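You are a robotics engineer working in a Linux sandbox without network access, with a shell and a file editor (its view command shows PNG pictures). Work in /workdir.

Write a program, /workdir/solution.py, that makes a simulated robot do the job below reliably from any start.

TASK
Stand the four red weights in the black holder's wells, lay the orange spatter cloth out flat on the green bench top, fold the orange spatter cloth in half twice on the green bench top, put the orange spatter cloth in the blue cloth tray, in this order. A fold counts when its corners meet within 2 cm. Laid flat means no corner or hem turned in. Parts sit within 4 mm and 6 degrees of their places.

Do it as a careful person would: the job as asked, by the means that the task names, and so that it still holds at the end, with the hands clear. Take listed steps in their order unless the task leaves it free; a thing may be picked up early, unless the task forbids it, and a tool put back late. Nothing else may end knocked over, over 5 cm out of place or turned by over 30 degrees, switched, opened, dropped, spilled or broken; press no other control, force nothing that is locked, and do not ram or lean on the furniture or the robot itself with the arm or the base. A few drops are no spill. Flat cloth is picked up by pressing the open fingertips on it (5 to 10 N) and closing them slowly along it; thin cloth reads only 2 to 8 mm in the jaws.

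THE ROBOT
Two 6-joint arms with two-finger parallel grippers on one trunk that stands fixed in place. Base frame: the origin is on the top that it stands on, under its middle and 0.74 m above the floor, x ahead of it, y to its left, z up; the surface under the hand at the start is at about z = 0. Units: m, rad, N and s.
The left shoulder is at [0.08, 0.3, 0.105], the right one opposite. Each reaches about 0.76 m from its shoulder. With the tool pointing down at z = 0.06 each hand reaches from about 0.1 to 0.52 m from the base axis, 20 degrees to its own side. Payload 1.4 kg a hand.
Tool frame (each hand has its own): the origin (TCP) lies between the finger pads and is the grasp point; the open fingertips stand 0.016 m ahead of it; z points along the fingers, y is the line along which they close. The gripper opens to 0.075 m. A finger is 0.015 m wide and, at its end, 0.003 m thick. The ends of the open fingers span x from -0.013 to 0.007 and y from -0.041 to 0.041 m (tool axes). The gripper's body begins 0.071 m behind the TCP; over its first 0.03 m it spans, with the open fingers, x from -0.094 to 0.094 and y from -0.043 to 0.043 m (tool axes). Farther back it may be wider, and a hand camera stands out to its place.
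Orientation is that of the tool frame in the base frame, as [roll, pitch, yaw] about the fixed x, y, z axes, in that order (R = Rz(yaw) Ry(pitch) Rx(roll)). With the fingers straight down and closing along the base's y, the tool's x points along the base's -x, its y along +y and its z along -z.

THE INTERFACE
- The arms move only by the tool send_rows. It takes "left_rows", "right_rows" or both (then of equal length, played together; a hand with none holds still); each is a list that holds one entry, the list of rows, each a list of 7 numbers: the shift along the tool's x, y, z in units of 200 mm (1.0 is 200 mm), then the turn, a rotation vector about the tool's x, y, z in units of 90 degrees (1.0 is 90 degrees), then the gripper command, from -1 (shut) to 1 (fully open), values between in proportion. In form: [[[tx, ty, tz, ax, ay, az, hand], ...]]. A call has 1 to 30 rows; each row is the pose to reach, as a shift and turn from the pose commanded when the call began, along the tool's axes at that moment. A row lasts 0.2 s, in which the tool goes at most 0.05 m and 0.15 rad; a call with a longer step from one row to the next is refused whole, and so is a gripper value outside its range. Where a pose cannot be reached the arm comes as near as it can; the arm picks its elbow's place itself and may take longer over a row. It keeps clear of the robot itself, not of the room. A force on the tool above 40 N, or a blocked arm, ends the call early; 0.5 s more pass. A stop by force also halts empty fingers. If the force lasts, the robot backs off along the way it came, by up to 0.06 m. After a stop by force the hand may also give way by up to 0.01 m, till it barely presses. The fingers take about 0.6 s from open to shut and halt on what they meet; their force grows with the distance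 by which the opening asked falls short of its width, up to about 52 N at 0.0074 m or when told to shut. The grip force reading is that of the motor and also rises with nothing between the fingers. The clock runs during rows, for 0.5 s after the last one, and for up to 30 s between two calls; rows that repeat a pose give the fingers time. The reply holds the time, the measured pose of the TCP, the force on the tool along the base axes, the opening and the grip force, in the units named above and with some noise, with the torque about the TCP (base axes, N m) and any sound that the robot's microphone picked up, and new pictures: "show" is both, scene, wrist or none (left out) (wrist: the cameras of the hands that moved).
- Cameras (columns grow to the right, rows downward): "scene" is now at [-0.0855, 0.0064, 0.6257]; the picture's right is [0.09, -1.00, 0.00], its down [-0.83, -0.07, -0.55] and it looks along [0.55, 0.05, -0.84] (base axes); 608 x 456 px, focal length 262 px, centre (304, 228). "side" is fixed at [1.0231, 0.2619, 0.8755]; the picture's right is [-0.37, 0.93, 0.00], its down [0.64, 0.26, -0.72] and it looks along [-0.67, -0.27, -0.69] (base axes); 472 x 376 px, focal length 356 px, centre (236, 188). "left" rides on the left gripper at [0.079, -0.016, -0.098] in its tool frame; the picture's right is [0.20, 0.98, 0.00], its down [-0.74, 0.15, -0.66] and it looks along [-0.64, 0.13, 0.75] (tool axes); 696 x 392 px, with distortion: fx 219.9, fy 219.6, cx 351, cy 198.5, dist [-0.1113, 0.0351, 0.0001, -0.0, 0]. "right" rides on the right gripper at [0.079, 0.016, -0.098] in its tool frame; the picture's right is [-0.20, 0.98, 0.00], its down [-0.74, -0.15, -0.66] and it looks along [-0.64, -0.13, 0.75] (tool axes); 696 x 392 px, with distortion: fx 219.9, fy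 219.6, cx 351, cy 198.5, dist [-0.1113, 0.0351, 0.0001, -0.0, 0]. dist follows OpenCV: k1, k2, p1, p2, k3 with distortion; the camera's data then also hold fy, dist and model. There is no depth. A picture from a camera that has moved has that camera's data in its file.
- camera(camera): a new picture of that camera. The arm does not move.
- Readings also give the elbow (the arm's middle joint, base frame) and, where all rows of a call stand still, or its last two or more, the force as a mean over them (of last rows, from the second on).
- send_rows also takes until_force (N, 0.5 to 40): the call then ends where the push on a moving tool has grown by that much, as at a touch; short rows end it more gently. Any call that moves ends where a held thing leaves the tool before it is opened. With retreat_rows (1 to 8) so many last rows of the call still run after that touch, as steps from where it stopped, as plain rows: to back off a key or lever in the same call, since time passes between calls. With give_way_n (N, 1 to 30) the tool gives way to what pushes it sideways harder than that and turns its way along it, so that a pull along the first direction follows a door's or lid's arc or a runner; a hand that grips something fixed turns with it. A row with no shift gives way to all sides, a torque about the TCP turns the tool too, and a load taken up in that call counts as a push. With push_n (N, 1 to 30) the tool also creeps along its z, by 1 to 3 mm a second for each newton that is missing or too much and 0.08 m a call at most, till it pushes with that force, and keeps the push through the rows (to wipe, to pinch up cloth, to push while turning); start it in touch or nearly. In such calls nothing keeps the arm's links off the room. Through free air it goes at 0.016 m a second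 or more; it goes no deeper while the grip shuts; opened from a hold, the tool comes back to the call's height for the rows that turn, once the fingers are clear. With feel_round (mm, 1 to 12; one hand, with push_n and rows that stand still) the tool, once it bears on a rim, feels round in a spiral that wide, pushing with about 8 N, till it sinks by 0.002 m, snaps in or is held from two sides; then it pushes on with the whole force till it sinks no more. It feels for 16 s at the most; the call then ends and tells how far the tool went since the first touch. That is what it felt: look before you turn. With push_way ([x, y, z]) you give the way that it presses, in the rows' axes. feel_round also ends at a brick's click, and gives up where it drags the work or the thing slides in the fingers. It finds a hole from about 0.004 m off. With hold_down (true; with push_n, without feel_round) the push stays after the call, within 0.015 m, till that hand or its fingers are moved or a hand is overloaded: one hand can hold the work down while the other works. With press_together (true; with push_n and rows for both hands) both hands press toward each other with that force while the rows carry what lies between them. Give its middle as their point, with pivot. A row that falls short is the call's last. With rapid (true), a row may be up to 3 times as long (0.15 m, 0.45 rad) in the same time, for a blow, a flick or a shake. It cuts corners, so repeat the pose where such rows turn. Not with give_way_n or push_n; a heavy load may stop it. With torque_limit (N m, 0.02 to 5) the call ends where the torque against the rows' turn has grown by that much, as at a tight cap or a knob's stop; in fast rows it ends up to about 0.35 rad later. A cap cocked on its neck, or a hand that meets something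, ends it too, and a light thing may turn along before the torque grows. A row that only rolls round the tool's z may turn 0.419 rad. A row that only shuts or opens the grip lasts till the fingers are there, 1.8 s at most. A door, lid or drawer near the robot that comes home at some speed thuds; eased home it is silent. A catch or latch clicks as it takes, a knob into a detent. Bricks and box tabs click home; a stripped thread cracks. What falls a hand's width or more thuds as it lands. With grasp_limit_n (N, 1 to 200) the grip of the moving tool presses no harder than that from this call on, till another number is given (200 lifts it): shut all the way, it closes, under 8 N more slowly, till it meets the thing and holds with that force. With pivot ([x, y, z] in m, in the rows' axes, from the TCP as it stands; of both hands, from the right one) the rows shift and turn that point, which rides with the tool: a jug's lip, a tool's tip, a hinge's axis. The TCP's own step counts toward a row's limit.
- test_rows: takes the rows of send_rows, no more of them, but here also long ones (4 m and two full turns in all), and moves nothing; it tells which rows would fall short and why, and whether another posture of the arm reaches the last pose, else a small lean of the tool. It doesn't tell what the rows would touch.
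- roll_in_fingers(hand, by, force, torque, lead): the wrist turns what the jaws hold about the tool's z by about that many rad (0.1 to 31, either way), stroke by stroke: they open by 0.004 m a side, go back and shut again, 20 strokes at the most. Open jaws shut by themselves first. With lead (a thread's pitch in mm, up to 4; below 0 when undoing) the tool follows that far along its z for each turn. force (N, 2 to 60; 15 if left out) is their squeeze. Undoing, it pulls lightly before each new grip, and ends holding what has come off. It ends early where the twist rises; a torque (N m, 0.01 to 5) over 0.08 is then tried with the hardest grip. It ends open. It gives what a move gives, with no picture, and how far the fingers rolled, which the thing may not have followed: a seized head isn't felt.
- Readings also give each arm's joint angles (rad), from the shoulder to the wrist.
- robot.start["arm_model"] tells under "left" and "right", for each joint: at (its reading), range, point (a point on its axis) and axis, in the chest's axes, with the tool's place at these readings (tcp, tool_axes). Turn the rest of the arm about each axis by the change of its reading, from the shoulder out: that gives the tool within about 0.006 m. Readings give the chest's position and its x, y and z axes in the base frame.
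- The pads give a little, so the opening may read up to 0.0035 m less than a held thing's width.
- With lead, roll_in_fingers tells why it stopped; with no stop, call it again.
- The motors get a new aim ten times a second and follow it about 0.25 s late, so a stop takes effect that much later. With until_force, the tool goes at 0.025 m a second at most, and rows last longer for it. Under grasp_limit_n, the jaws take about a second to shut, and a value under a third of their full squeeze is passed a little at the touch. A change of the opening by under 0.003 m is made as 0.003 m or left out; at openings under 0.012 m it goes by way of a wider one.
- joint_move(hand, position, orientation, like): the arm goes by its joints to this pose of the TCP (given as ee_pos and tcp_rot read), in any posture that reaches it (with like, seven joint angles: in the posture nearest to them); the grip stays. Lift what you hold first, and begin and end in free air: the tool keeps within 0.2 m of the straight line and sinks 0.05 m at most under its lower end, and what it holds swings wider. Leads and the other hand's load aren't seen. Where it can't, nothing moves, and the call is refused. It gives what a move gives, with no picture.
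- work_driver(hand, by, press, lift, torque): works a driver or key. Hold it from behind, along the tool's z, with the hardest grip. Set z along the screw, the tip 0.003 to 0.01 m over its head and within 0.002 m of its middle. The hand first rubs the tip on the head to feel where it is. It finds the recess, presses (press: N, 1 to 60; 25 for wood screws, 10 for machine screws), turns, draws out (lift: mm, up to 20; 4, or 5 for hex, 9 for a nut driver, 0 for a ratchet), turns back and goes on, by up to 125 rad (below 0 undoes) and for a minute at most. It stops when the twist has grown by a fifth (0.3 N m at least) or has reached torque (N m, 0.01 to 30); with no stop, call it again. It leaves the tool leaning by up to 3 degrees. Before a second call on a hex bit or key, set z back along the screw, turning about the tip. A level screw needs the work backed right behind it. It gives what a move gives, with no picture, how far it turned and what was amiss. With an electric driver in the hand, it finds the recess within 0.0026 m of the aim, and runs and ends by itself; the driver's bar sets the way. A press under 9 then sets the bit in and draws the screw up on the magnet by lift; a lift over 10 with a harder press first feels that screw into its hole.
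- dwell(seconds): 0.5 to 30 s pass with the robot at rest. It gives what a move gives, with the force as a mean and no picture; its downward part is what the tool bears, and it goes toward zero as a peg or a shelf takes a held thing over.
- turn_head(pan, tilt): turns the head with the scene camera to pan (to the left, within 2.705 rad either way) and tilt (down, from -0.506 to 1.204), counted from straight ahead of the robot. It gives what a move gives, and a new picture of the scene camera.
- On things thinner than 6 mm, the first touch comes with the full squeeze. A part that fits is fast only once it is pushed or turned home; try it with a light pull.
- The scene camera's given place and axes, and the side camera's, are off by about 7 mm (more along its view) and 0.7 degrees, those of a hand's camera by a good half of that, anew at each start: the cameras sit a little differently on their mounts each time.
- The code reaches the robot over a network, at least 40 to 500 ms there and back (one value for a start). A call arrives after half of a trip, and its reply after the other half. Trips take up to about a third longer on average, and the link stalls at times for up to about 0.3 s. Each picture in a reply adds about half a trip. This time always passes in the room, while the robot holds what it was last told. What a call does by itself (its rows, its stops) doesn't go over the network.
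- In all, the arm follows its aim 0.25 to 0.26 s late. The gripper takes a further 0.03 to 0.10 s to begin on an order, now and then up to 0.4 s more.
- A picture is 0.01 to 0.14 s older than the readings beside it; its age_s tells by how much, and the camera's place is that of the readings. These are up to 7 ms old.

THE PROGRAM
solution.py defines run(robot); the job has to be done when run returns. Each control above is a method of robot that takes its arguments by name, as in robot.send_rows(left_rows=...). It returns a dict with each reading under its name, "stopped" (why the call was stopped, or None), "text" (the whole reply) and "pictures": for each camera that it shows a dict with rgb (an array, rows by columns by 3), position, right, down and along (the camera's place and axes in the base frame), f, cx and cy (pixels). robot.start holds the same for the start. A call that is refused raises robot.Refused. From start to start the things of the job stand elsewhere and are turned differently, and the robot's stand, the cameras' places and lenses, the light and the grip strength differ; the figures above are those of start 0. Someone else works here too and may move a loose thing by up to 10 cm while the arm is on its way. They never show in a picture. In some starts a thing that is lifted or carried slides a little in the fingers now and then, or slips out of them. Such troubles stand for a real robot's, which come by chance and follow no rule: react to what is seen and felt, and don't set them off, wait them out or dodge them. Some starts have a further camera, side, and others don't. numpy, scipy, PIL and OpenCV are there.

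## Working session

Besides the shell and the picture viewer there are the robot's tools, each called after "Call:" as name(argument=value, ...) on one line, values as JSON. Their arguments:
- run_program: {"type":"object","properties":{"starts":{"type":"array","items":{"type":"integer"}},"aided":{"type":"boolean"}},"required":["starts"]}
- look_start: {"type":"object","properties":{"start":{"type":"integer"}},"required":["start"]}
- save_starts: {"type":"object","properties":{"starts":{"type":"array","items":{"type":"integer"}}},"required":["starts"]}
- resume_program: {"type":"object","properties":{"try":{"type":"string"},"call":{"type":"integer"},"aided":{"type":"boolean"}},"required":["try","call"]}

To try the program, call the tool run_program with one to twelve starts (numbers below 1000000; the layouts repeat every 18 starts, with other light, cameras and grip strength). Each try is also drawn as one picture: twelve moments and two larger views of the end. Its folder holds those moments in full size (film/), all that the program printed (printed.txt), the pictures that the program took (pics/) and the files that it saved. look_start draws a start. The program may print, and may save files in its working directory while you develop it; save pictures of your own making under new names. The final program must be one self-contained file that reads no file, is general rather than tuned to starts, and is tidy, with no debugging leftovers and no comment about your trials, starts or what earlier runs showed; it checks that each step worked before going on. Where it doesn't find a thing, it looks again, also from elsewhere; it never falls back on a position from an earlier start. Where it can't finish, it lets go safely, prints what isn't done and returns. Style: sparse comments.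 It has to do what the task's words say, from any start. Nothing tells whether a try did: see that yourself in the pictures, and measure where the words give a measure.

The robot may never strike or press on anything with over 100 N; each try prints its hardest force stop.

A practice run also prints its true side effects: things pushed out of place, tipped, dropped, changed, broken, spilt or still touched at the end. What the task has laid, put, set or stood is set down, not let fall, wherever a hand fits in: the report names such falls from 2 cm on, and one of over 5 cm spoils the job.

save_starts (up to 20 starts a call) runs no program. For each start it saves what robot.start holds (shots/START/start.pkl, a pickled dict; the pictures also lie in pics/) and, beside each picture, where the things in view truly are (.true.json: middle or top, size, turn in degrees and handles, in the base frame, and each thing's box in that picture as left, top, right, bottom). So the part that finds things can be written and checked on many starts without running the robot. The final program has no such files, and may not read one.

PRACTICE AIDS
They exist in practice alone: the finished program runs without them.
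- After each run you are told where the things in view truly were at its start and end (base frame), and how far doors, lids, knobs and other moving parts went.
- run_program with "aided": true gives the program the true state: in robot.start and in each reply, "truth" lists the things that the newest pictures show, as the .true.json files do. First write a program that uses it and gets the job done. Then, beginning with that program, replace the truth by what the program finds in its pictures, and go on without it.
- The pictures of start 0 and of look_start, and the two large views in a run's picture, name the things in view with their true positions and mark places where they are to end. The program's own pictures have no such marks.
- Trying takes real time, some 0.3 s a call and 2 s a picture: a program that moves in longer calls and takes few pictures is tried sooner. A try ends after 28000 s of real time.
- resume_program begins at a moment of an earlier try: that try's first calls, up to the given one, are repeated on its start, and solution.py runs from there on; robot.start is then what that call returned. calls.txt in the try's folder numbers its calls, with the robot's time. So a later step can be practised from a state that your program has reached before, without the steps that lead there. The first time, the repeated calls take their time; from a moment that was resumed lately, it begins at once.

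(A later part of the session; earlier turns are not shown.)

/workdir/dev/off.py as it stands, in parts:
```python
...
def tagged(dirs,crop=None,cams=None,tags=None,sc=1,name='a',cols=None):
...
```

```bash
cd /workdir; cat src/2_vision.py src/3_setup.py
```

```text
# ---------------------------------------------------------------- pictures

class View:
    """A picture with its colour classes and its camera's corrected pose."""

    def __init__(self, picture, arm=None):
        self.rgb = picture['rgb']
        self.focal = np.array([picture['f'], picture.get('fy', picture['f'])])
        self.centre = np.array([picture['cx'], picture['cy']]) - .5
        self.bend = picture.get('dist', (0., 0.))[:2]
        if arm:
            self.q = arm.q
            self.mount(arm)
        else:
            self.place = np.array(picture['position'])
            self.axes = Rotation.from_matrix([picture[k] for k in ('right', 'down', 'along')]).as_matrix()
        r, g, b = cv2.GaussianBlur(self.rgb.astype(np.float32), (0, 0), .7).transpose(2, 0, 1)
        warm, cold = (r - g) / (r + g + 10), (b - g) / (b + g + 10)
        self.light = (r + g + b) / 3
        self.masks = {'green': (warm < -.08) & (cold < .08), 'blue': (warm < -.1) & (cold > .12),
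                      'red': (warm > .35) & (cold > -.17), 'orange': (warm > .14) & (cold < -.17),
                      'grey': (np.abs(warm) < .1) & (np.abs(cold) < .17)}
        dim = self.masks['green'] & (g < .5 * np.median(np.r_[g[self.masks['green']], 0]))
        self.masks['black'] = self.masks['grey'] & (self.light < 130) | dim
        self.masks['bench'] = self.masks['green'] & ~dim
        self.contrast = {'blue': g - b, 'red': g - r, 'orange': g - r, 'grey': g - r, 'black': 1.7 * g - r}

    def mount(self, arm, error=None):
        self.hand = p, R = arm.true(self.q, error)[:2]
        self.place, self.axes = p + R @ arm.lens_place, arm.lens_turn @ R.T

    def corrected(self, error):
        view = object.__new__(View)
        view.__dict__.update(self.__dict__)
        view.place, view.axes = self.place + error[3:] @ self.axes, turn(error[:3]) @ self.axes
        return view

    def project(self, points):
        local = (points - self.place) @ self.axes.T
        flat = local[..., :2] / np.maximum(local[..., 2:], 1e-3)
        r2 = (flat ** 2).sum(-1, keepdims=True)
        return flat * (1 + self.bend[0] * r2 + self.bend[1] * r2 ** 2) * self.focal + self.centre

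    def rays(self, pixels):
        flat = seen = (pixels - self.centre) / self.focal
        for _ in range(10):
            r2 = (flat ** 2).sum(-1, keepdims=True)
            flat = seen / (1 + self.bend[0] * r2 + self.bend[1] * r2 ** 2)
        return np.concatenate([flat, np.ones_like(flat[..., :1])], -1) @ self.axes

    def on_level(self, pixels, z=0.):
        rays = self.rays(pixels)
        return (self.place + rays * (z - self.place[2]) / np.minimum(rays[..., 2:], -1e-3))[..., :2]

    def blobs(self, colour, least):
        count, labels, stats, _ = cv2.connectedComponentsWithStats(self.masks[colour].astype(np.uint8))
        return [np.argwhere(labels == k)[:, ::-1] for k in range(1, count) if stats[k, cv2.CC_STAT_AREA] >= least]


class Chart:
    """A picture seen from above, on one level."""

    def __init__(self, view, z=0., cell=.005, low=(-.1, -.85), high=(.8, .85)):
        self.view, self.low, self.cell = view, np.array(low), cell
        x, y = (np.arange(a, b, cell) for a, b in zip(low, high))
        points = np.stack(np.broadcast_arrays(x[None], y[:, None], z), -1)
        self.pixels = np.clip(view.project(points), -9999, 9999).astype(np.float32)

    def __getitem__(self, colour):
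        return cv2.remap(self.view.masks[colour].astype(np.float32), self.pixels, None, cv2.INTER_LINEAR)

    def points(self, cells):
        return self.low + self.cell * np.asarray(cells)

    def cells(self, points):
        return (points - self.low) / self.cell

    def room(self, free, points):
        """How far the points lie inside a mask."""
        mask = np.pad(free[1:-1, 1:-1].astype(np.uint8), 1)
        return self.cell * sample(cv2.distanceTransform(mask, cv2.DIST_L2, 5), self.cells(points))


def sample(image, pixels):
    return map_coordinates(image.astype(np.float32), [pixels[..., 1], pixels[..., 0]], order=1)


Box = namedtuple('Box', 'colour top foot height')
HOLDER = Box('black', np.array([.1435, .1435]), np.array([.1435, .1435]), .017)
TRAY = Box('blue', np.array([.281, .281]), np.array([.274, .274]), .026)
PLATE = Box('grey', np.array([.07, .198]), np.array([.07, .198]), .002)
WELL_PITCH, WELL_FLOOR = .073, .005
DISC_RADIUS, DISC_HEIGHT, KNOB_HEIGHT, KNOB_WIDTH = .02, .012, .043, .021


def wells_of(holder):
    corners = np.array([[1, 1], [1, -1], [-1, 1], [-1, -1]]) * WELL_PITCH / 2
    return holder[:2] + corners @ turn(UP * holder[2])[:2, :2].T


def box_outline(box, pose, eye, level=0.):
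    """Colour, points and anticlockwise tangents of a box's outline as seen from the eye."""
    points, tangents = [], []
    for k in range(4):
        out = towards(pose[2] + k * np.pi / 2)
        beyond = (eye[:2] - pose[:2]) @ out - box.top[k % 2] / 2
        shows_foot = beyond * box.height / (eye[2] - box.height) > (box.top - box.foot)[k % 2] / 2
        size, z = (box.foot, 0.) if shows_foot else (box.top, box.height)
        along = np.linspace(-.42, .42, 20)[:, None] * size[1 - k % 2] * across(out)
        points.append(np.c_[pose[:2] + out * size[k % 2] / 2 + along, np.full(20, z + level)])
        tangents.append(np.tile(at(across(out), 0), (20, 1)))
    return box.colour, np.vstack(points), np.vstack(tangents)


def disc_outline(foot, eye, sunk=False):
    low, high = np.linspace(-1.3, 1.3, 15), np.linspace(1.75, 2.2, 3)
    rim = towards(bearing(eye - foot) + np.r_[low, high, -high]).T
    points = np.c_[DISC_RADIUS * rim, np.r_[np.full(15, sunk * DISC_HEIGHT), np.full(6, DISC_HEIGHT)]]
    return 'red', foot + points, np.c_[across(rim), np.zeros(len(rim))]


def outline_pixels(view, outline):
    pixels = view.project(outline[1])
    return pixels, across(unit(view.project(outline[1] + 1e-4 * outline[2]) - pixels))


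def borders(view, colour):
    return view.masks[colour], ~view.masks['red'] if colour == 'red' else view.masks['bench']


def best_shift(view, outline, reach):
    pixels, normals = outline_pixels(view, outline)
    steps = np.arange(-reach, reach + 1, 2)
    shifts = np.array(list(itertools.product(steps, steps)))
    inside, outside = borders(view, outline[0])
    score = sum((sample(inside, pixels + shifts[:, None] - d * normals)
                 * sample(outside, pixels + shifts[:, None] + d * normals)).sum(1) for d in (4, 8))
    return shifts[np.argmax(score - .05 * norm(shifts))]


def find_edges(view, outline, reach, shift=0):
    pixels, normals = outline_pixels(view, outline)
    pixels = pixels + shift
    steps = np.arange(-reach - 3, reach + 3.01, .5)
    lines = pixels[:, None] + steps[None, :, None] * normals[:, None]
    inside, outside = (sample(mask, lines) > .7 for mask in borders(view, outline[0]))
    profile = sample(view.contrast[outline[0]], lines)
    slope = profile[:, 2:] - profile[:, :-2]
    valid = slope[:, 5:-5] * inside[:, :-12] * outside[:, 12:]
    near = valid.argmax(1)[:, None] + 5 + np.arange(-4, 5)
    weight = np.maximum(np.take_along_axis(slope, near, 1), 0) ** 2 + 1e-9
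    offset = (weight * steps[1:-1][near]).sum(1) / weight.sum(1) + .5 * (outline[0] == 'red')
    limits = np.array(view.rgb.shape[1::-1]) - 1
    seen = ((lines[:, [0, -1]] > 0) & (lines[:, [0, -1]] < limits)).all((1, 2))
    return pixels + offset[:, None] * normals, normals, seen & (valid.max(1) > 2)


def fit_outlines(sights, guess, spread, reaches, search=0):
    """Fits the numbers that sights(x) turns into (view, outline) pairs; also counts each outline's matches."""
    x = guess = np.array(guess, float)
    for reach in reaches:
        found = [find_edges(view, outline, reach, best_shift(view, outline, search) if search else 0)
                 for view, outline in sights(x)]
        search, soft = 0, max(.4, reach / 3)

        def misses(x):
            return [((view.project(outline[1]) - pixels) * normals).sum(1)[good]
                    for (view, outline), (pixels, normals, good) in zip(sights(x), found)]

        def cost(z):
            miss = np.concatenate(misses(guess + z * spread))
            return np.r_[np.sign(miss) * soft * np.sqrt(np.log1p((miss / (soft * stretch)) ** 2)) * stretch, .6 * z]

        for stretch in (10, 1) if reach > 6 else (1,):
            x = guess + spread * least_squares(cost, (x - guess) / spread, max_nfev=8).x
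    return x, [int((np.abs(miss) < 1.2).sum()) for miss in misses(x)]


def find_box(view, box):
    """Rough pose of a square thing on the bench, or None."""
    chart = Chart(view, box.height / 2)
    inside, green = chart[box.colour], chart['green']
    half, best = box.top[0] / 2, (0, None)
    steps = np.arange(-int(1.6 * half / chart.cell), int(1.6 * half / chart.cell) + 1) * chart.cell
    for yaw in np.arange(-np.pi / 4, np.pi / 4, .07):
        x, y = np.meshgrid(steps, steps)
        out = np.maximum(np.abs(x * np.cos(yaw) + y * np.sin(yaw)), np.abs(y * np.cos(yaw) - x * np.sin(yaw))) - half
        core, ring = (out < 0) * 1., ((out > .002) & (out < .022)) * 1.
        filled = cv2.filter2D(inside, -1, core / core.sum()) - 2 * cv2.filter2D(green, -1, core / core.sum())
        score = np.maximum(filled, 0) * cv2.filter2D(green, -1, ring / ring.sum())
        if score.max() > best[0]:
            best = score.max(), np.r_[chart.points(np.unravel_index(score.argmax(), score.shape)[::-1]), yaw]
    return best[1] if best[0] > .15 else None


def find_fingertip(view, expected):
    """The pixel of a fingertip in front of a plain coloured ground, or None."""
    x, y = np.round(expected).astype(int) - 26
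    patch = cv2.GaussianBlur(view.rgb[y:y + 56, x:x + 52].astype(np.float32), (0, 0), .8)
    chroma = patch - patch.mean(2, keepdims=True)
    contrast = chroma @ unit(np.median(chroma[:30].reshape(-1, 3), 0))
    ground, finger = np.percentile(contrast, 60), np.percentile(contrast[-10:], 8)
    if ground - finger < 7:
        return None
    mask = cv2.resize(contrast, None, fx=4, fy=4, interpolation=cv2.INTER_CUBIC) < (ground + finger) / 2
    _, labels, stats, _ = cv2.connectedComponentsWithStats(mask.astype(np.uint8))
    rows, columns = np.nonzero(labels == 1 + stats[1:, cv2.CC_STAT_AREA].argmax())
    top = rows.min()
    if top < 12 or top > 175 or not (14 < (rows == top + 16).sum() < 56 and (rows == top + 48).sum() < 95):
        return None
    return np.array([x + (columns[rows < top + 6].mean() - 1.5) / 4, y + (top - 1.5) / 4])


# ---------------------------------------------------------------- calibration and survey

FINGERTIPS = np.array([[.0065, -.0395, TIP], [.0065, .0395, TIP]])


class Bench:
    """Where the holder and the tray stand, and the calibration that rests on them."""

    def __init__(self, rig):
        self.rig = rig
        self.view = self.holder = self.tray = self.holder_arm = self.tray_arm = None

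    def calibrate(self):
        rig = self.rig
        for arm in rig.arms:
            p = arm.pose[0]
            rig.anchor(arm, at(p, .14), tool(arm.heading(p), .2))
        for heading, tilt in ((1.45, 1.), (1.1, .9), (1.7, 1.1)):
            rig.park(*rig.arms, heading=heading)
            view = View(rig.call('turn_head', pan=0., tilt=tilt)['pictures']['scene'])
            if self.calibrate_scene(view) and self.calibrate_lenses() and self.calibrate_arms():
                return
        raise Unfinished('the holder and the tray could not be measured')

    def calibrate_scene(self, view):
        rough = find_box(view, HOLDER), find_box(view, TRAY)
        if rough[0] is None or rough[1] is None:
            return False

        def sights(x):
            seen = view.corrected(x[:6])
            boxes = [(HOLDER, x[6:9]), (TRAY, x[9:])] + [(PLATE, at(arm.base - .001, 0)) for arm in self.rig.arms]
            return [(seen, box_outline(box, pose, view.place)) for box, pose in boxes]

        spread = np.r_[[.012] * 3, .007, .007, .012, [.03, .03, .1] * 2]
        x, counts = fit_outlines(sights, np.r_[np.zeros(6), rough[0], rough[1]], spread, (8, 4, 2))
        self.rig.scene_error, self.holder, self.tray = x[:6], x[6:9], x[9:]
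        self.view = view.corrected(x[:6])
        self.holder_arm, self.tray_arm = sorted(self.rig.arms, key=lambda arm: norm(arm.base - self.holder[:2]))
        return min(counts[:2]) >= 25

    def plain_views(self, arm):
        """Poses in which both fingertips stand out against the bench or the tray, the best first."""
        chart = Chart(self.view)
        headings, reaches = (x.ravel() for x in np.meshgrid(np.arange(-1.3, .55, .1) * -arm.side, np.arange(.2, .37, .02)))
        out = towards(headings).T
        spots = arm.base + reaches[:, None] * out
        room = np.min([sum(chart.room(chart[colour] > .5, spots + .03 * out + side * across(out))
                           for colour in ('green', 'blue')) for side in (-.06, .06)], 0)
        return [(at(spots[k], .075), tool(headings[k])) for k in np.argsort(-room)]

    def calibrate_lenses(self):
        rig = self.rig
        waiting = {arm: self.plain_views(arm) for arm in rig.arms}
        for k in (0, 4, 12):
            rig.move({arm: rig.route(arm, *poses[k]) for arm, poses in waiting.items()}, look=True)
            waiting = {arm: poses for arm, poses in waiting.items() if not self.calibrate_lens(arm, rig.views[arm])}
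            if not waiting:
                return True
        return False

    @staticmethod
    def calibrate_lens(arm, view):
        tips = view.hand[0] + FINGERTIPS @ view.hand[1].T
        pixels = [find_fingertip(view, expected) for expected in view.project(tips)]
        if pixels[0] is None or pixels[1] is None:
            return False
        fit = least_squares(lambda x: np.r_[(view.project(tips - x) - pixels).ravel(), 80 * x], np.zeros(3))
        if np.abs(fit.fun).max() > 2.5:
            return False
        arm.lens_place = arm.lens_place + view.hand[1].T @ fit.x
        return True

    def calibrate_arms(self):
        rig = self.rig
        targets = {self.tray_arm: (TRAY, self.tray), self.holder_arm: (HOLDER, self.holder)}
        views = {arm: [] for arm in rig.arms}
        for back, aside, z, lean, swivel in ((.04, -.03, .12, .1, .7), (.03, 0, .1, 0., 0.), (.01, 0, .1, .45, 0.),
                                             (.04, .08, .12, .1, -.8)):
            plans = {}
            for arm, (_, pose) in targets.items():
                out = unit(pose[:2] - arm.base)
                reach = np.clip(norm(pose[:2] - arm.base) - back, .19, .33)
                p = at(arm.base + reach * out - arm.side * aside * across(out), z)
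                R = tool(arm.heading(p), lean, -arm.side * swivel)
                plans[arm] = [Step(p, R)] if views[arm] else rig.route(arm, p, R)
            rig.move(plans, look=True, rest=2)
            for arm in rig.arms:
                views[arm].append(rig.views[arm])
        return all([self.calibrate_joints(arm, views[arm], *targets[arm]) for arm in rig.arms])

    @staticmethod
    def calibrate_joints(arm, views, box, pose):
        eyes = []
        for view in views:
            view.mount(arm)
            eyes.append(view.place)

        def sights(x):
            for view, eye in zip(views, eyes):
                view.mount(arm, x[:9])
                yield view, box_outline(box, x[9:], eye)

        spread = np.r_[.012, .01, .01, .06, .04, .04, [.004] * 3, .0012, .0012, .004]
        x, counts = fit_outlines(sights, np.r_[np.zeros(9), pose], spread, (14, 8, 4, 2), search=40)
        if sorted(counts)[1] < 18:
            return False
        arm.error = x[:9]
        return True

    def survey(self):
        """A scene picture, in which the holder and the tray are found anew if they have moved."""
        view = self.view = self.rig.look()
        self.holder, self.tray = (self.follow(view, box, pose) for box, pose in ((HOLDER, self.holder), (TRAY, self.tray)))
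        return view

    @staticmethod
    def follow(view, box, pose):
        def fit(guess):
            return fit_outlines(lambda x: [(view, box_outline(box, x, view.place))], guess, np.array([.01, .01, .05]), (4, 2))

        x, count = fit(pose)
        if count[0] >= 40:
            return x if norm(x[:2] - pose[:2]) > .003 else pose
        rough = find_box(view, box)
        if rough is not None:
            x, again = fit(rough)
            if again[0] > max(25, count[0] + 10):
                return x
        return pose

    @property
    def wells(self):
        return wells_of(self.holder)
```

```bash
cd /workdir; cat src/4_weights.py src/5_hands.py
```

```text
# ---------------------------------------------------------------- weights

CARRY_HEIGHT = .031


class Weights:
    """Stands the weights in the wells, one at a time, guided by the hand's camera."""

    def __init__(self, rig, bench):
        self.rig, self.bench, self.arm = rig, bench, bench.holder_arm
        self.seated = set()
        self.foot = self.lean = None

    def stand_all(self):
        rig = self.rig
        for _ in range(18):
            rig.park(*rig.arms)
            found = self.find(self.bench.survey(), 20)
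            wells = self.bench.wells
            self.seated = {k for k in self.seated if any(norm(xy - wells[k]) < .02 for xy in found)}
            if len(self.seated) == 4:
                return
            try:
                loose = self.loose(found) or self.search()
                if loose:
                    self.fetch(min(loose, key=lambda xy: norm(xy - self.bench.holder[:2])), found)
            except Stopped:
                rig.recover(self.arm)
        raise Unfinished('not all weights stand in the wells')

    def find(self, view, least):
        found = []
        for blob in view.blobs('red', least):
            high, low = (np.median(view.on_level(blob, z), 0) for z in (.02, .01))
            if norm(low - self.bench.holder[:2]) < .6:
                found.append(high if self.on_holder(high) else low)
        return found

    def on_holder(self, xy):
        holder = self.bench.holder
        return np.abs((xy - holder[:2]) @ turn(UP * holder[2])[:2, :2]).max() < HOLDER.top[0] / 2 + .008

    def loose(self, found):
        return [xy for xy in found if all(norm(xy - self.bench.wells[k]) > .02 for k in self.seated)]

    def search(self):
        arm = self.arm
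        for heading in (-.5, 0., .5, 1.):
            heading *= -arm.side
            step = at(arm.base + .36 * towards(heading), .15), tool(heading, .3)
            loose = self.loose(self.find(self.rig.go(arm, *self.rig.route(arm, *step), look=True), 60))
            if loose:
                return loose
        return []

    def hand_at(self, xy, z, back=0.):
        R = tool(self.arm.heading(xy), self.lean)
        return at(xy, z) - back * R[:, 2], R

    def holding_at(self, xy, z):
        R = tool(self.arm.heading(xy), self.lean)
        return at(xy, z) - R @ self.foot, R

    def fetch(self, xy, found):
        rig, arm = self.rig, self.arm
        for attempt in range(4):
            self.lean = arm.least_lean([at(xy + .01 * unit(xy - arm.base), z) for z in (.03, .09)], start=.07)
            if self.lean is None:
                raise Unfinished('a weight is out of reach')
            steps = rig.route(arm, *self.hand_at(xy, KNOB_HEIGHT, .055))
            view = rig.go(arm, *steps[-1 if attempt else 0:], Step(jaw=.052), look=True)
            near = self.loose(self.find(view, 120))
            if not near:
                return
            xy, aimed = min(near, key=lambda other: norm(other - xy)), xy
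            if norm(xy - aimed) < .015:
                break
        else:
            return
        wells = self.bench.wells
        if self.on_holder(xy):
            if not self.check(view, norm(wells - xy).argmin()) and self.grip(at(xy, WELL_FLOOR + .006)):
                self.set_aside()
            return
        xy = fit_outlines(lambda x: [(view, disc_outline(at(x, 0), view.place))], xy, .006, (5, 3), search=10)[0]
        others = [other for other in found + near if norm(other - xy) > .03]
        rest = np.mean(self.loose(others) + [xy], 0)
        k = max(set(range(4)) - self.seated, key=lambda k: norm(wells[k] - rest))
        if self.grip(at(xy, 0)):
            self.carry(wells[k], others)
            self.seat(k)

    def grip(self, foot):
        rig, arm = self.rig, self.arm
        z = foot[2] + KNOB_HEIGHT
        aim, R = self.hand_at(foot[:2], z)
        for _ in range(2):
            rig.go(arm, Step(aim - .025 * R[:, 2], R), Step(aim, pace=.01), rest=2)
            miss = at(foot, z) - arm.pose[0]
            if norm(miss) < .0035:
                break
            aim = aim + miss
        rig.go(arm, Step(jaw=.02, rows=3), Step(jaw=0., rows=3))
        p, R = arm.pose
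        self.foot = R.T @ (foot - p) * [1, 0, 1]
        if abs(arm.width - KNOB_WIDTH) > .005:
            self.release()
            return False
        return True

    def carry(self, goal, others):
        """Goes round the other things, low over the bench, and over them only if there is no way round."""
        arm, view = self.arm, self.bench.view
        start = arm.pose[0][:2]
        cloth = np.argwhere(view.masks['orange'][::3, ::3])[:, ::-1] * 3.
        things = np.vstack([view.on_level(cloth, .02), np.reshape(others, (-1, 2))])
        things = things[norm(things - start) < .5]
        wanted = min(.044, norm(things - start).min(initial=1.) - .002)
        grid = np.mgrid[-.2:.21:.02, -.2:.21:.02].reshape(2, -1).T + (start + goal) / 2
        paths = [[goal]] + [[via, goal] for via in grid[np.argsort(norm(grid - start) + norm(grid - goal))]]
        for path in paths:
            if all(gap_to_path(things, a, b) > wanted and gap_to_path(arm.base[None], a, b) > .18
                   and arm.reaches(*self.holding_at(b, CARRY_HEIGHT)) for a, b in zip([start] + path, path)):
                z = CARRY_HEIGHT
                break
        else:
            path, z = [goal], .062
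        self.rig.go(arm, Step(arm.goal[0] + UP * (z - (arm.goal[0] + arm.goal[1] @ self.foot)[2]), pace=.015),
                    *(Step(*self.holding_at(xy, z), pace=.025) for xy in path))
        if arm.width < KNOB_WIDTH / 2:
            raise Stopped('the weight slipped out')

    def set_aside(self):
        rig, arm = self.rig, self.arm
        chart = Chart(self.bench.view)
        spots = np.array([arm.base + reach * towards(heading)
                          for reach in (.24, .3, .36, .42) for heading in np.arange(-1.1, 1.15, .1)])
        spot = spots[np.argmax(np.minimum(chart.room(chart['green'] > .5, spots), .06) - .05 * norm(spots - arm.pose[0][:2]))]
        self.carry(spot, self.bench.wells[list(self.seated)])
        rig.go(arm, Step(*self.holding_at(spot, 0.), press=7., pace=.008), rest=3)
        self.release()

    def release(self):
        p, R = self.arm.goal
        return self.rig.go(self.arm, Step(press=0., rows=2), Step(jaw=.045, rows=4), Step(p + .015 * UP, pace=.01),
                           Step(p + .015 * UP - .03 * R[:, 2]), look=True)

    def holder_in(self, view):
        """The wells' floors as this picture shows them."""
        guess = np.r_[self.bench.holder, 0.]
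        x, count = fit_outlines(lambda x: [(view, box_outline(HOLDER, x[:3], view.place, x[3]))], guess,
                                np.array([.004, .004, .015, .002]), (8, 4, 2))
        x = x if count[0] >= 12 else guess
        return np.c_[wells_of(x), np.full(4, x[3] + WELL_FLOOR)]

    def offset(self, view, k):
        """From the held weight's foot to the floor of its well."""
        well = self.holder_in(view)[k]
        p, R = view.hand
        foot, count = fit_outlines(lambda x: [(view, disc_outline(x, view.place))], p + R @ self.foot, .0015, (5, 3, 2),
                                   search=16)
        if count[0] >= 10:
            self.foot = R.T @ (foot - p)
        return well - (p + R @ self.foot)

    def seat(self, k):
        """Each correction comes down the same way again, so that the joints' friction repeats itself."""
        rig, arm = self.rig, self.arm
        depth = HOLDER.height - WELL_FLOOR
        aim, R = self.holding_at(self.bench.wells[k], HOLDER.height + .006)
        swing = at(.006 * across(unit(aim[:2] - arm.base)), .02)
        for attempt in range(10):
            view = rig.go(arm, Step(aim + swing, R, press=0.), Step(aim + .012 * UP, pace=.005), Step(aim, pace=.005),
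                          rest=2, look=True)
            offset = self.offset(view, k)
            aim = aim + offset + (depth + .005) * UP
            if norm(offset[:2]) > .0011 + .0002 * attempt or offset[2] > -depth - .0015:
                continue
            floor = arm.pose[0][2] + offset[2]
            rig.go(arm, Step(arm.goal[0] + at(offset[:2] / 2, offset[2]), pace=.005), rest=2)
            if arm.pose[0][2] > floor + depth / 2:
                round_ = [Step(arm.goal[0] + at(radius * towards(angle), 0))
                          for radius in (.003, .005) for angle in np.arange(6) * np.pi / 3]
                rig.go(arm, *round_, Step(arm.goal[0]))
            if arm.pose[0][2] < floor + depth / 2:
                self.check(self.release(), k)
                return
        self.set_aside()

    def check(self, view, k):
        well = self.holder_in(view)[k]
        xy, count = fit_outlines(lambda x: [(view, disc_outline(at(x, well[2]), view.place, sunk=True))],
                                 well[:2], .004, (5, 3))
        if count[0] >= 12 and norm(xy - well[:2]) < .0035:
            self.seated.add(k)
        return k in self.seated


# ---------------------------------------------------------------- handling cloth

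class Hands:
    """Pinching, carrying and letting go of cloth. A grip's facing is 1 if the cloth lies ahead of the hand, else -1."""

    def __init__(self, rig):
        self.rig = rig
        self.facing = {}

    @staticmethod
    def stance(arm, point, inward, facings=(1, -1), slack=.6):
        """Cost, axes and facing of a hand with both fingertips on the bench, closing across the inward direction."""
        options = []
        for facing in facings:
            for off in np.arange(-slack, slack + .01, .15):
                heading = bearing(inward * facing) + off
                outward = np.cos(heading - arm.heading(point))
                for lean in np.arange(0, .9, .1) * np.sign(outward):
                    options.append((abs(off) + .6 * abs(lean) + .1 * (1 - outward), heading, lean, facing))
        for cost, heading, lean, facing in sorted(options):
            R = tool(heading, lean)
            if abs(wrap(heading - arm.heading(point))) < 2 and all(
                    arm.reaches(at(point, .002) - back * R[:, 2], R) for back in (TIP, .05)):
                return cost, R, facing
        return np.inf, None, 0

    @staticmethod
    def touching(point, R, back=0.):
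        """The TCP's place when the middle of the fingers' ends is at a point of the bench."""
        lift = .008 * abs(R[2, 0])
        return at(point, lift) - R @ [-.003, 0., TIP + back]

    def airborne(self, arm, p, body):
        """A step that holds the cloth at p, with its body leaving the fingers towards a bearing."""
        roll = wrap(body + (self.facing[arm] < 0) * np.pi - arm.heading(p))
        for limit in (1.75, 1.5, 1.2):
            clipped = np.clip(roll, -limit, limit)
            lean = arm.least_lean([p], roll=clipped, start=max(0., 3 * p[2] - .35))
            if lean is not None:
                return Step(p, tool(arm.heading(p), lean, clipped), press=0.)
        return Step(p, tool(arm.heading(p), 1.4, clipped), press=0.)

    def pinch(self, grips, jaw=.045, press=7.):
        """grips: a point and the tool's axes for each arm, which hovers there already."""
        self.rig.move({arm: [Step(self.touching(point, R, .015), R, jaw), Step(self.touching(point, R), pace=.008),
                             Step(press=press, rows=2), Step(rows=1), Step(jaw=0., rows=10), Step(rows=2)]
                       for arm, (point, R) in grips.items()}, rest=0)
        self.rig.move({arm: [Step(press=0.), Step(self.touching(point, R, .03), pace=.015)]
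                       for arm, (point, R) in grips.items()}, rest=0)
        return [arm for arm in grips if arm.width > .0008]

    def carry(self, paths, pace=.035, rest=1):
        """paths: for each arm, places and the bearings of the cloth's body there."""
        self.rig.move({arm: [self.airborne(arm, p, body)._replace(pace=pace) for p, body in path]
                       for arm, path in paths.items()}, rest=rest)
```

```bash
cd /workdir; cat dev/cl.py dev/e_c2.py dev/debug.py dev/off.py dev/trace.py dev/build.sh
```

```text
def snap(rig, tag, cams=('scene',)):
    for c in cams:
        try: rig.call('camera', camera=c)
        except Exception as e: pass
        _LOG[-1]['tag'] = tag
    C, o = tcloth(); dbg('SNAP', tag, None if C is None else np.round(C, 3).tolist(), o, 'w', rig.left.width, rig.right.width)
    return C
def lane(b):
    C = b.tray[:2] + np.array([[1, -1], [-1, -1]]) * .14 @ turn(UP * b.tray[2])[:2, :2].T
    return (C[:, 1].min() + b.holder[1] + .072) / 2
def grab(h, arm, tip, inward, depth=.025, facings=(1, -1), **k):
    rig = h.rig; point = tip + depth * inward
    cost, R, facing = h.stance(arm, point, inward, facings); dbg('stance', arm.name, point, cost, facing)
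    h.facing[arm] = facing
    rig.go(arm, *rig.route(arm, h.touching(point, R, .05), R), Step(jaw=.045), look=True)
    _LOG[-1]['tag'] = 'hover'
    got = h.pinch({arm: (point, R)}, **k); dbg('pinched', arm.name, arm.width)
    rig.look(arm); _LOG[-1]['tag'] = 'pinched'
    return got
def line(a, b, n=5):
    return [a + (b - a) * s for s in np.arange(1, n + 1) / n]
def body_of(h, arm):
    R = arm.goal[1]; return bearing(-R[:, 0] * h.facing[arm])
def blend(h, arm, goal, body, n=5):
    b0 = body_of(h, arm); off = (h.facing[arm] < 0) * np.pi
    p = arm.goal[0]; r0 = wrap(b0 + off - arm.heading(p)); r1 = wrap(body + off - arm.heading(goal))
    return [(q, arm.heading(q) + r0 + (r1 - r0) * s - off) for q, s in zip(line(p, goal, n), np.arange(1, n + 1) / n)]
def tips_dir(view, c):
    ch = Chart(view, 0., .002, c - .05, c + .05); m = ch['orange'] > .5
    P = ch.points(np.argwhere(m)[:, ::-1]); P = P[norm(P - c) < .045]
    return unit(P.mean(0) - c)
def stretch(h, mid, z, span, x=.4):
    rig = h.rig; L, R = rig.arms
    paths = {a: blend(h, a, np.array([x, mid + a.side * span / 2, z]), -a.side * np.pi / 2, 6) for a in rig.arms}
    h.carry(paths)
    while span < .56:
        span += .03
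        h.carry({a: [(np.array([x, mid + a.side * span / 2, z]), -a.side * np.pi / 2)] for a in rig.arms}, pace=.012)
        got = norm(L.pose[0] - R.pose[0]); dbg('span', span, got, L.force, R.force, L.width, R.width)
        if span - got > .018: break
    return got
def put(h, goals, press=3., jaw=.045):
    """goals: arm -> (point, inward)"""
    rig = h.rig; st = {}
    for a, (point, inward) in goals.items():
        cost, R, f = h.stance(a, point, inward, (h.facing[a],), slack=.9); dbg('put stance', a.name, cost)
        st[a] = (point, R if R is not None else a.goal[1])
    rig.move({a: [Step(h.touching(p, R, .012), R, pace=.02), Step(h.touching(p, R), pace=.008), Step(press=press, rows=2),
                  Step(jaw=jaw, rows=6), Step(press=0.), Step(h.touching(p, R, .05), pace=.02)] for a, (p, R) in st.items()}, look=True)
    _LOG[-1]['tag'] = 'put'
def grab2(h, goals, slack=.3, jaw=.045, press=7., facings=(1, -1)):
    rig = h.rig; st = {}
    for a, (point, inward) in goals.items():
        cost, R, h.facing[a] = h.stance(a, point, inward, facings, slack=slack); dbg('stance', a.name, point, cost, h.facing[a]); st[a] = (point, R)
    rig.move({a: rig.route(a, h.touching(p, R, .05), R) + [Step(jaw=jaw)] for a, (p, R) in st.items()}, look=True); _LOG[-1]['tag'] = 'hover'
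    got = h.pinch(st, jaw, press); dbg('pinched', [(a.name, a.width) for a in st])
    for a in st: rig.look(a); _LOG[-1]['tag'] = 'pinched'
    return got
def flatten_truth(rig, b, h):
    A, B = rig.arms; mid = lane(b); far = truth('bench')[0]['top'][0] + .36
    C = snap(rig, 'start')
    for k in range(3):
        try:
            if grab(h, A, C[2, :2], tips_dir(rig.look(), C[2, :2]), depth=.025 + .008 * k): break
        except Stopped: rig.recover(A)
        rig.park(A); C = snap(rig, 'start')
    top = np.array([.36, mid - .1, .52])
    up = at(A.goal[0][:2] * .7 + top[:2] * .3, .22)
    h.carry({A: blend(h, A, up, -np.pi / 2 if h.facing[A] > 0 else np.pi, 3)}, rest=0)
    h.carry({A: blend(h, A, top, -2.3 if h.facing[A] > 0 else np.pi - .8)}, rest=1)
    h.carry({A: blend(h, A, np.array([.4, mid + .42, .17]), -np.pi / 2, 7)}, pace=.035)
    C = snap(rig, 'kite'); v = rig.look()
    P = v.on_level(max(v.blobs('orange', 100), key=len)); tip = P[np.argmax(norm(P - A.goal[0][:2]))]
    grab(h, B, tip, tips_dir(v, tip))
    span = stretch(h, mid + .04, .32, .42)
    def both(x, z, y, n=4, body=0.): return {a: blend(h, a, np.array([x, y + a.side * span / 2, z]), -a.side * (np.pi / 2 - body), n) for a in rig.arms}
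    y = mid + .3 - span / 2
    h.carry(both(.52, .3, y)); h.carry(both(.22, .09, y), pace=.03)
    h.carry({B: blend(h, B, np.array([.2, mid - .08, .04]), np.pi / 2, 3)})
    rig.go(B, Step(jaw=.06, rows=3), Step(B.goal[0] + .05 * UP)); rig.park(B)
    C = snap(rig, 'triangle'); k = 1 if C[1, 0] > C[3, 0] else 3
    grab(h, B, C[k, :2], tips_dir(rig.look(), C[k, :2]))
    span = stretch(h, mid, .44, .33) - .005
    snap(rig, 'edge', ('scene', 'side'))
    h.carry(both(far + .03, .44, mid), rest=2); h.carry(both(far + .03, .25, mid)); 
    near = far - .015 - .4 + .018
    h.carry(both(near + .15, .1, mid), pace=.03); h.carry(both(near + .01, .04, mid, body=.7), pace=.02)
    snap(rig, 'laid', ('scene',))
    put(h, {a: (np.array([near, mid + a.side * span / 2]), towards(-a.side * np.pi / 4)) for a in rig.arms})
    rig.park(*rig.arms)
    return snap(rig, 'flat'), mid
def sides(C):
    """near-left, far-left, far-right, near-right"""
    P = C[:, :2]; m = P.mean(0)
    return np.array([P[np.argmax((P - m) @ d)] for d in ([-1, 1], [1, 1], [1, -1], [-1, -1])])
@guarded
def run(robot):
    rig = Rig(robot); b = Bench(rig); b.calibrate(); Weights(rig, b).stand_all()
    h = Hands(rig); A, B = rig.arms
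    C, mid = flatten_truth(rig, b, h)
    dbg('sides', norm(C - np.roll(C, 1, 0)))
    Q = sides(C); l, r = (Q[0] + Q[1]) / 2, (Q[2] + Q[3]) / 2; e = unit(r - l)
    grab2(h, {A: (l + .016 * e, e), B: (r - .016 * e, -e)}, slack=0., jaw=.03, facings=(1,))
    span = norm(r - l) - .032
    def both(x, z, n=4): return {a: blend(h, a, np.array([x, mid + a.side * span / 2, z]), -a.side * np.pi / 2, n) for a in rig.arms}
    h.carry(both(.44, .24), pace=.03); h.carry(both(.5, .23, 2), rest=2)
    snap(rig, 'doubled', ('side',))
    h.carry(both(.25, .04), pace=.025)
    put(h, {a: (np.array([.24, mid + a.side * span / 2]), towards(-a.side * np.pi / 2)) for a in rig.arms}, press=0., jaw=.03)
    rig.park(*rig.arms); snap(rig, 'fold1')


# ================================================================ development only
import pickle as _pk, time as _tm, traceback as _tb
_LOG = []; _OUT = open('dbg.txt', 'w'); _T = {'t': 0., 'truth': None, 'n': 0}
np.set_printoptions(suppress=True, linewidth=200, precision=4)
def dbg(*a):
    print('[%d %.0f]' % (_T['n'], _T['t']), *a, file=_OUT, flush=True)
def truth(word):
    return [t for t in (_T['truth'] or []) if word in t['name']]
def tcloth():
    t = truth('spatter')
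    return (np.array(t[0]['own_corners']), t[0]['lies_open']) if t else (None, None)
_call = Rig.call
def _logged(self, name, **kw):
    r = _call(self, name, **kw)
    _T['n'] += 1; _T['t'] = r.get('t', _T['t'])
    if r.get('truth'): _T['truth'] = r['truth']
    st = {a.name: dict(q=a.q, goal_q=a.goal_q, error=a.error, lens_place=a.lens_place, lens_turn=a.lens_turn, way=a.way, aim=a.aim, jaw=a.jaw, press=a.press) for a in self.arms}
    _LOG.append(dict(n=_T['n'], name=name, kw={k: v for k, v in kw.items() if not k.endswith('_rows')}, reply=r, arms=st, scene_error=self.scene_error, wall=_tm.time()))
    if r.get('stopped'): dbg('STOPPED', r['stopped'])
    txt = r.get('text', '')
    for line in txt.split('\n'):
        if name != 'camera' and not line.startswith(('t:', 'left', 'right', 'chest', 'head', 'stopped')): dbg('TEXT', line)
    return r
Rig.call = _logged
def save_log(robot):
    _pk.dump(dict(start=robot.start, log=_LOG), open('log.pkl', 'wb'))
def guarded(f):
    def g(robot):
        _T['truth'] = robot.start.get('truth'); t0 = _tm.time()
        try:
            f(robot)
        except Exception:
            dbg(_tb.format_exc()); print(_tb.format_exc()[-400:])
        finally:
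            dbg('real', round(_tm.time() - t0)); save_log(robot)
    return g
_BENCH = []
_binit = Bench.__init__
def _bi(self, rig): _binit(self, rig); _BENCH.append(self)
Bench.__init__ = _bi
_save = save_log
def save_log(robot):
    b = _BENCH[-1] if _BENCH else None
    extra = dict(holder=b.holder, tray=b.tray) if b else {}
    _pk.dump(dict(start=globals().get('_START', robot.start), log=_LOG, **extra), open('log.pkl', 'wb'))
from sol import *
import sol,pickle,glob,os,sys
np.set_printoptions(suppress=True,linewidth=200,precision=4)
class Log:
    def __init__(s,d):
        L=pickle.load(open(d+'/log.pkl','rb')); s.start=L['start']; s.log=L['log']
        class R: start=L['start']
        s.rig=Rig(R)
    def pics(s,name):
        return [i for i,e in enumerate(s.log) if name in e['reply'].get('pictures',{})]
    def view(s,i,name,raw=False):
        e=s.log[i]
        if name in('scene','side'):
            v=View(e['reply']['pictures'][name]); return v if raw or name=='side' else v.corrected(e['scene_error'])
        a=getattr(s.rig,name); a.q=e['arms'][name]['q']
        if not raw:
            for k in('error','lens_place','lens_turn'): setattr(a,k,e['arms'][name][k])
        return View(e['reply']['pictures'][name],a)
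    def truth(s,word,i=None):
        T=s.start['truth'] if i is None else s.log[i]['reply'].get('truth',[])
        return [t for t in T if word in t['name']]
def draw(v,outs,sc=1,flip=None):
    im=cv2.resize(v.rgb,None,fx=sc,fy=sc,interpolation=cv2.INTER_CUBIC) if sc!=1 else v.rgb.copy()
    for o in outs:
        for u in v.project(o if isinstance(o,np.ndarray) else o[1]):
            if np.abs(u).max()<5000: cv2.circle(im,tuple(np.round((u+.5)*sc-.5).astype(int)),1,(255,255,0),-1)
    return im[::-1,::-1].copy() if (hasattr(v,'q') if flip is None else flip) else im
def sheet(ims,cols,name='a',sc=1):
    if sc!=1: ims=[cv2.resize(i,None,fx=sc,fy=sc,interpolation=cv2.INTER_AREA) for i in ims]
    H=max(i.shape[0] for i in ims);W=max(i.shape[1] for i in ims)
    M=np.zeros(((len(ims)+cols-1)//cols*H,cols*W,3),np.uint8)
    for k,i in enumerate(ims): M[k//cols*H:k//cols*H+i.shape[0],k%cols*W:k%cols*W+i.shape[1]]=i
    cv2.imwrite(f'/workdir/view/{name}.png',M[:,:,::-1])
def label(im,t):
    im=np.ascontiguousarray(im); cv2.putText(im,str(t),(4,16),0,.55,(255,255,0),1,cv2.LINE_AA); return im
def tagged(dirs,crop=None,cams=None,tags=None,sc=1,name='a',cols=None):
    rows=[]
    for d in dirs:
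        L=Log(d); row=[]
        for i,e in enumerate(L.log):
            if 'tag' not in e or (tags and not any(e['tag'].startswith(t) for t in tags)): continue
            for cam in e['reply'].get('pictures',{}):
                if cams and cam not in cams: continue
                v=L.view(i,cam); im=v.rgb.copy()
                T=[t for t in e['reply'].get('truth',[]) if 'spatter' in t['name']]
                im=np.clip(im*(120/max(np.median(im[...,1]),60)),0,255).astype(np.uint8)
                P=v.project(np.array(T[0]['own_corners'])) if T else []
                if cam in('left','right'): im=im[::-1,::-1].copy(); P=np.array(im.shape[1::-1])-1-P if len(P) else P; box=(180,90,520,392)
                elif cam=='scene': box=(134,60,474,362)
                else:
                    u=v.project(np.array([.36,0,.15])).astype(int); x=np.clip(u[0]-135,0,im.shape[1]-270); y=np.clip(u[1]-120,0,im.shape[0]-240); box=(x,y,x+270,y+240)
                k=340*sc/(box[2]-box[0]); im=cv2.resize(im[box[1]:box[3],box[0]:box[2]],None,fx=k,fy=k,interpolation=cv2.INTER_CUBIC if k>=1 else cv2.INTER_AREA)
                for j,p in enumerate(P):
                    if np.abs(p).max()<3000:
                        q=((p-box[:2]+.5)*k).astype(int); cv2.circle(im,tuple(q),1,(255,255,255),-1); cv2.putText(im,str(j),tuple(q+[3,-3]),0,.4,(255,255,255),1)
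                row.append(label(im,d.split('start')[-1]+' '+e['tag']))
        rows.append(row)
    n=cols or max(map(len,rows))
    sheet([im for r in rows for im in r+[np.zeros((2,2,3),np.uint8)]*(-len(r)%n)],n,name)
def trace(cls, *names):
    def fmt(x):
        if isinstance(x, View): return 'view'
        if isinstance(x, Arm): return x.name
        if isinstance(x, (list, tuple)): return '[' + ' '.join(fmt(y) for y in x[:6]) + ']'
        if isinstance(x, np.ndarray): return str(x) if x.size <= 12 else 'arr%s' % (x.shape,)
        if isinstance(x, float): return '%.4g' % x
        return str(x)[:60]
    for name in names:
        def make(f, name):
            def g(self, *a, **k):
                dbg('>', name, fmt(a), k or '')
                r = f(self, *a, **k)
                if r is not None: dbg('<', name, fmt(r))
                return r
            return g
        setattr(cls, name, make(getattr(cls, name), name))
_f = fit_outlines
def fit_outlines(*a, **k):
    x, c = _f(*a, **k); dbg('  fit', x, c); return x, c
_rec = Rig.recover
def _recover(self, *a):
    import sys; dbg('RECOVER', sys.exc_info()[1]); return _rec(self, *a)
Rig.recover = _recover
#!/bin/bash
cd /workdir; cat src/*.py > dev/sol.py
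if [ -n "$1" ]; then cat src/*.py dev/debug.py "$@" > solution.py; else cat src/*.py > solution.py; fi
python3 -m py_compile solution.py && date
```

```bash
cd /workdir; for s in 0 6 11 16; do echo "== $s"; cut -c1-220 runs/010_start$s/dbg.txt | tail -32; done
```

```text
== 0
[58 157] stance left [0.2339 0.0577] 0.03444962911937122 1
[61 177] pinched left 0.0021
[66 191] SNAP kite [[0.402, -0.114, 0.001], [0.422, 0.091, 0.001], [0.399, 0.394, 0.161], [0.425, 0.064, 0.001]] 0.3 w 0.0018 0.0455
[67 191] stance right [ 0.3704 -0.0902] 0.08124024904376276 1
[70 206] STOPPED stopped in row 14 (right hand): the held thing left the tool; the commanded pose is now the measured one
[70 206] Traceback (most recent call last):
  File "solution.py", line 942, in g
    f(robot)
    ~^^^^^^^
  File "solution.py", line 1056, in run
    C, mid = flatten_truth(rig, b, h)
             ~~~~~~~~~~~~~^^^^^^^^^^^
  File "solution.py", line 1030, in flatten_truth
    grab(h, B, tip, tips_dir(v, tip))
    ~~~~^^^^^^^^^^^^^^^^^^^^^^^^^^^^^
  File "solution.py", line 973, in grab
    got = h.pinch({arm: (point, R)}, **k); dbg('pinched', arm.name, arm.width)
  File "solution.py", line 899, in pinch
    self.rig.move({arm: [Step(self.touching(point, R, .015), R, jaw), Step(self.touching(point, R), pace=.008),
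    ~~~~~~~~~~~~~^^^^^^^^^^^^^^^^^^^^^^^^^^^^^^^^^^^^^^^^^^^^^^^^^^^^^^^^^^^^^^^^^^^^^^^^^^^^^^^^^^^^^^^^^^^^^^
                         Step(press=press, rows=2), Step(rows=1), Step(jaw=0., rows=10), Step(rows=2)]
                         ^^^^^^^^^^^^^^^^^^^^^^^^^^^^^^^^^^^^^^^^^^^^^^^^^^^^^^^^^^^^^^^^^^^^^^^^^^^^^
                   for arm, (point, R) in grips.items()}, rest=0)
                   ^^^^^^^^^^^^^^^^^^^^^^^^^^^^^^^^^^^^^^^^^^^^^^
  File "solution.py", line 231, in move
    self.play(tracks, look, rest)
    ~~~~~~~~~^^^^^^^^^^^^^^^^^^^^
  File "solution.py", line 264, in play
    raise Stopped(reply['stopped'])
<run_path>.Stopped: stopped in row 14 (right hand): the held thing left the tool; the commanded pose is now the measured one

[70 206] real 449
== 6
[60 161] SNAP start [[0.424, 0.125, 0.001], [0.463, 0.265, 0.001], [0.233, 0.319, 0.001], [0.421, 0.141, 0.027]] 0.16 w 0.075 0.0451
[61 161] stance left [0.2577 0.3228] 7.607563123995797e-05 1
[64 178] pinched left 0.0021
[69 191] SNAP kite [[0.359, 0.097, 0.001], [0.318, 0.347, 0.002], [0.393, 0.596, 0.163], [0.472, 0.257, 0.014]] 0.29 w 0.002 0.0451
[70 191] stance right [0.3739 0.1239] 0.18103431721596233 1
[74 206] pinched right 0.0021
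[77 211] span 0.44999999999999996 0.4462069577490438 [-2.8 -1.2 -4.5] [2.9 4.  5.2] 0.002 0.002
[78 212] span 0.48 0.47729748988930804 [-2.2 -1.4 -4.7] [-4.4 -3.5 -5.2] 0.002 0.002
[79 214] span 0.51 0.5078218584736203 [-2.7 -2.3 -4.6] [3.  3.8 4.5] 0.002 0.002
[80 215] span 0.54 0.5373015154925437 [-2.6 -2.6 -4.5] [2.7 3.4 5. ] 0.002 0.002
[81 216] span 0.5700000000000001 0.5661796008306346 [-2.6 -3.1 -4.6] [2.7 4.  4.4] 0.002 0.002
[88 234] SNAP triangle [[0.199, 0.12, 0.04], [0.429, 0.18, 0.001], [0.213, 0.474, 0.088], [0.23, 0.108, 0.01]] 0.37 w 0.002 0.06
[89 234] stance right [0.4043 0.1835] 0.6113774521735627 -1
[93 250] pinched right 0.0016
[96 256] span 0.36 0.356977144971567 [ 1.5 -2.6  4.4] [2.8 4.3 5.7] 0.002 0.0016
[97 258] span 0.39 0.3736443627578269 [ 1.  -3.1  3.1] [2.9 4.9 5.3] 0.002 0.0016
[98 259] span 0.42000000000000004 0.3831854779116419 [-1.6 -7.  -3.9] [-3.6  4.  -3.3] 0.002 0.0016
[100 259] SNAP edge [[0.454, -0.044, 0.113], [0.435, 0.013, 0.378], [0.406, 0.36, 0.437], [0.402, 0.305, 0.075]] 0.12 w 0.002 0.0016
[106 276] SNAP laid [[0.498, 0.044, 0.007], [0.231, 0.059, 0.005], [0.199, 0.345, 0.036], [0.49, 0.333, 0.001]] 0.64 w 0.0019 0.0016
[106 276] put stance left 0.06436610530675223
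[106 276] put stance right 1.033183429609649
[110 296] SNAP flat [[0.491, 0.038, 0.007], [0.228, 0.008, 0.003], [0.181, 0.306, 0.002], [0.466, 0.326, 0.001]] 0.65 w 0.0452 0.0453
[110 296] sides [0.2891 0.2647 0.3017 0.2857]
[110 296] stance left [0.3255 0.3001] 0.08781227638474999 1
[110 296] stance right [0.3575 0.0389] 0.03347341556985504 1
[114 316] pinched [('left', 0.0021), ('right', 0.0)]
[119 321] SNAP doubled [[0.511, 0.138, 0.009], [0.346, 0.2, 0.003], [0.545, 0.394, 0.003], [0.517, 0.322, 0.086]] 0.34 w 0.002 0.0
[120 325] put stance left 0.1023937887581523
[120 325] put stance right 0.011558468746683138
[124 337] SNAP fold1 [[0.497, 0.164, 0.009], [0.315, 0.191, 0.002], [0.448, 0.409, 0.001], [0.373, 0.294, 0.028]] 0.34 w 0.0302 0.0295
[124 337] real 928
== 11
[147 286] STOPPED stopped in row 5 (right hand): the held thing left the tool; the commanded pose is now the measured one
[163 324] Traceback (most recent call last):
  File "solution.py", line 942, in g
    f(robot)
    ~^^^^^^^
  File "solution.py", line 1054, in run
    rig = Rig(robot); b = Bench(rig); b.calibrate(); Weights(rig, b).stand_all()
                                                     ~~~~~~~~~~~~~~~~~~~~~~~~~^^
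  File "solution.py", line 685, in stand_all
    raise Unfinished('not all weights stand in the wells')
<run_path>.Unfinished: not all weights stand in the wells

[163 324] real 492
== 16
[127 323] SNAP laid [[0.543, -0.192, 0.001], [0.231, -0.157, 0.005], [0.199, 0.215, 0.027], [0.524, 0.22, 0.002]] 0.78 w 0.0018 0.0024
[127 323] put stance left 0.004054821732452108
[127 323] put stance right inf
[130 329] SNAP flat [[0.536, -0.192, 0.001], [0.224, -0.158, 0.017], [0.214, 0.215, 0.004], [0.519, 0.22, 0.002]] 0.83 w 0.0451 0.0451
[130 329] sides [0.4124 0.3143 0.3734 0.305 ]
[130 329] stance left [0.367  0.2015] 0.0662102258165622 1
[130 329] stance right [ 0.3795 -0.159 ] 0.06280176121558059 1
[133 346] STOPPED stopped in row 14 (right hand): the held thing left the tool; the commanded pose is now the measured one
[133 346] Traceback (most recent call last):
  File "solution.py", line 942, in g
    f(robot)
    ~^^^^^^^
  File "solution.py", line 1059, in run
    grab2(h, {A: (l + .016 * e, e), B: (r - .016 * e, -e)}, slack=0., jaw=.03, facings=(1,))
    ~~~~~^^^^^^^^^^^^^^^^^^^^^^^^^^^^^^^^^^^^^^^^^^^^^^^^^^^^^^^^^^^^^^^^^^^^^^^^^^^^^^^^^^^
  File "solution.py", line 1012, in grab2
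    got = h.pinch(st, jaw, press); dbg('pinched', [(a.name, a.width) for a in st])
  File "solution.py", line 899, in pinch
    self.rig.move({arm: [Step(self.touching(point, R, .015), R, jaw), Step(self.touching(point, R), pace=.008),
    ~~~~~~~~~~~~~^^^^^^^^^^^^^^^^^^^^^^^^^^^^^^^^^^^^^^^^^^^^^^^^^^^^^^^^^^^^^^^^^^^^^^^^^^^^^^^^^^^^^^^^^^^^^^
                         Step(press=press, rows=2), Step(rows=1), Step(jaw=0., rows=10), Step(rows=2)]
                         ^^^^^^^^^^^^^^^^^^^^^^^^^^^^^^^^^^^^^^^^^^^^^^^^^^^^^^^^^^^^^^^^^^^^^^^^^^^^^
                   for arm, (point, R) in grips.items()}, rest=0)
                   ^^^^^^^^^^^^^^^^^^^^^^^^^^^^^^^^^^^^^^^^^^^^^^
  File "solution.py", line 231, in move
    self.play(tracks, look, rest)
    ~~~~~~~~~^^^^^^^^^^^^^^^^^^^^
  File "solution.py", line 264, in play
    raise Stopped(reply['stopped'])
<run_path>.Stopped: stopped in row 14 (right hand): the held thing left the tool; the commanded pose is now the measured one

[133 346] real 857
```

```bash
cd /workdir/dev; python3 -c "
from off import *
tagged(['../runs/010_start0','../runs/010_start16','../runs/010_start6'],cols=6,sc=.9)
"
```

```text
(no output)
```

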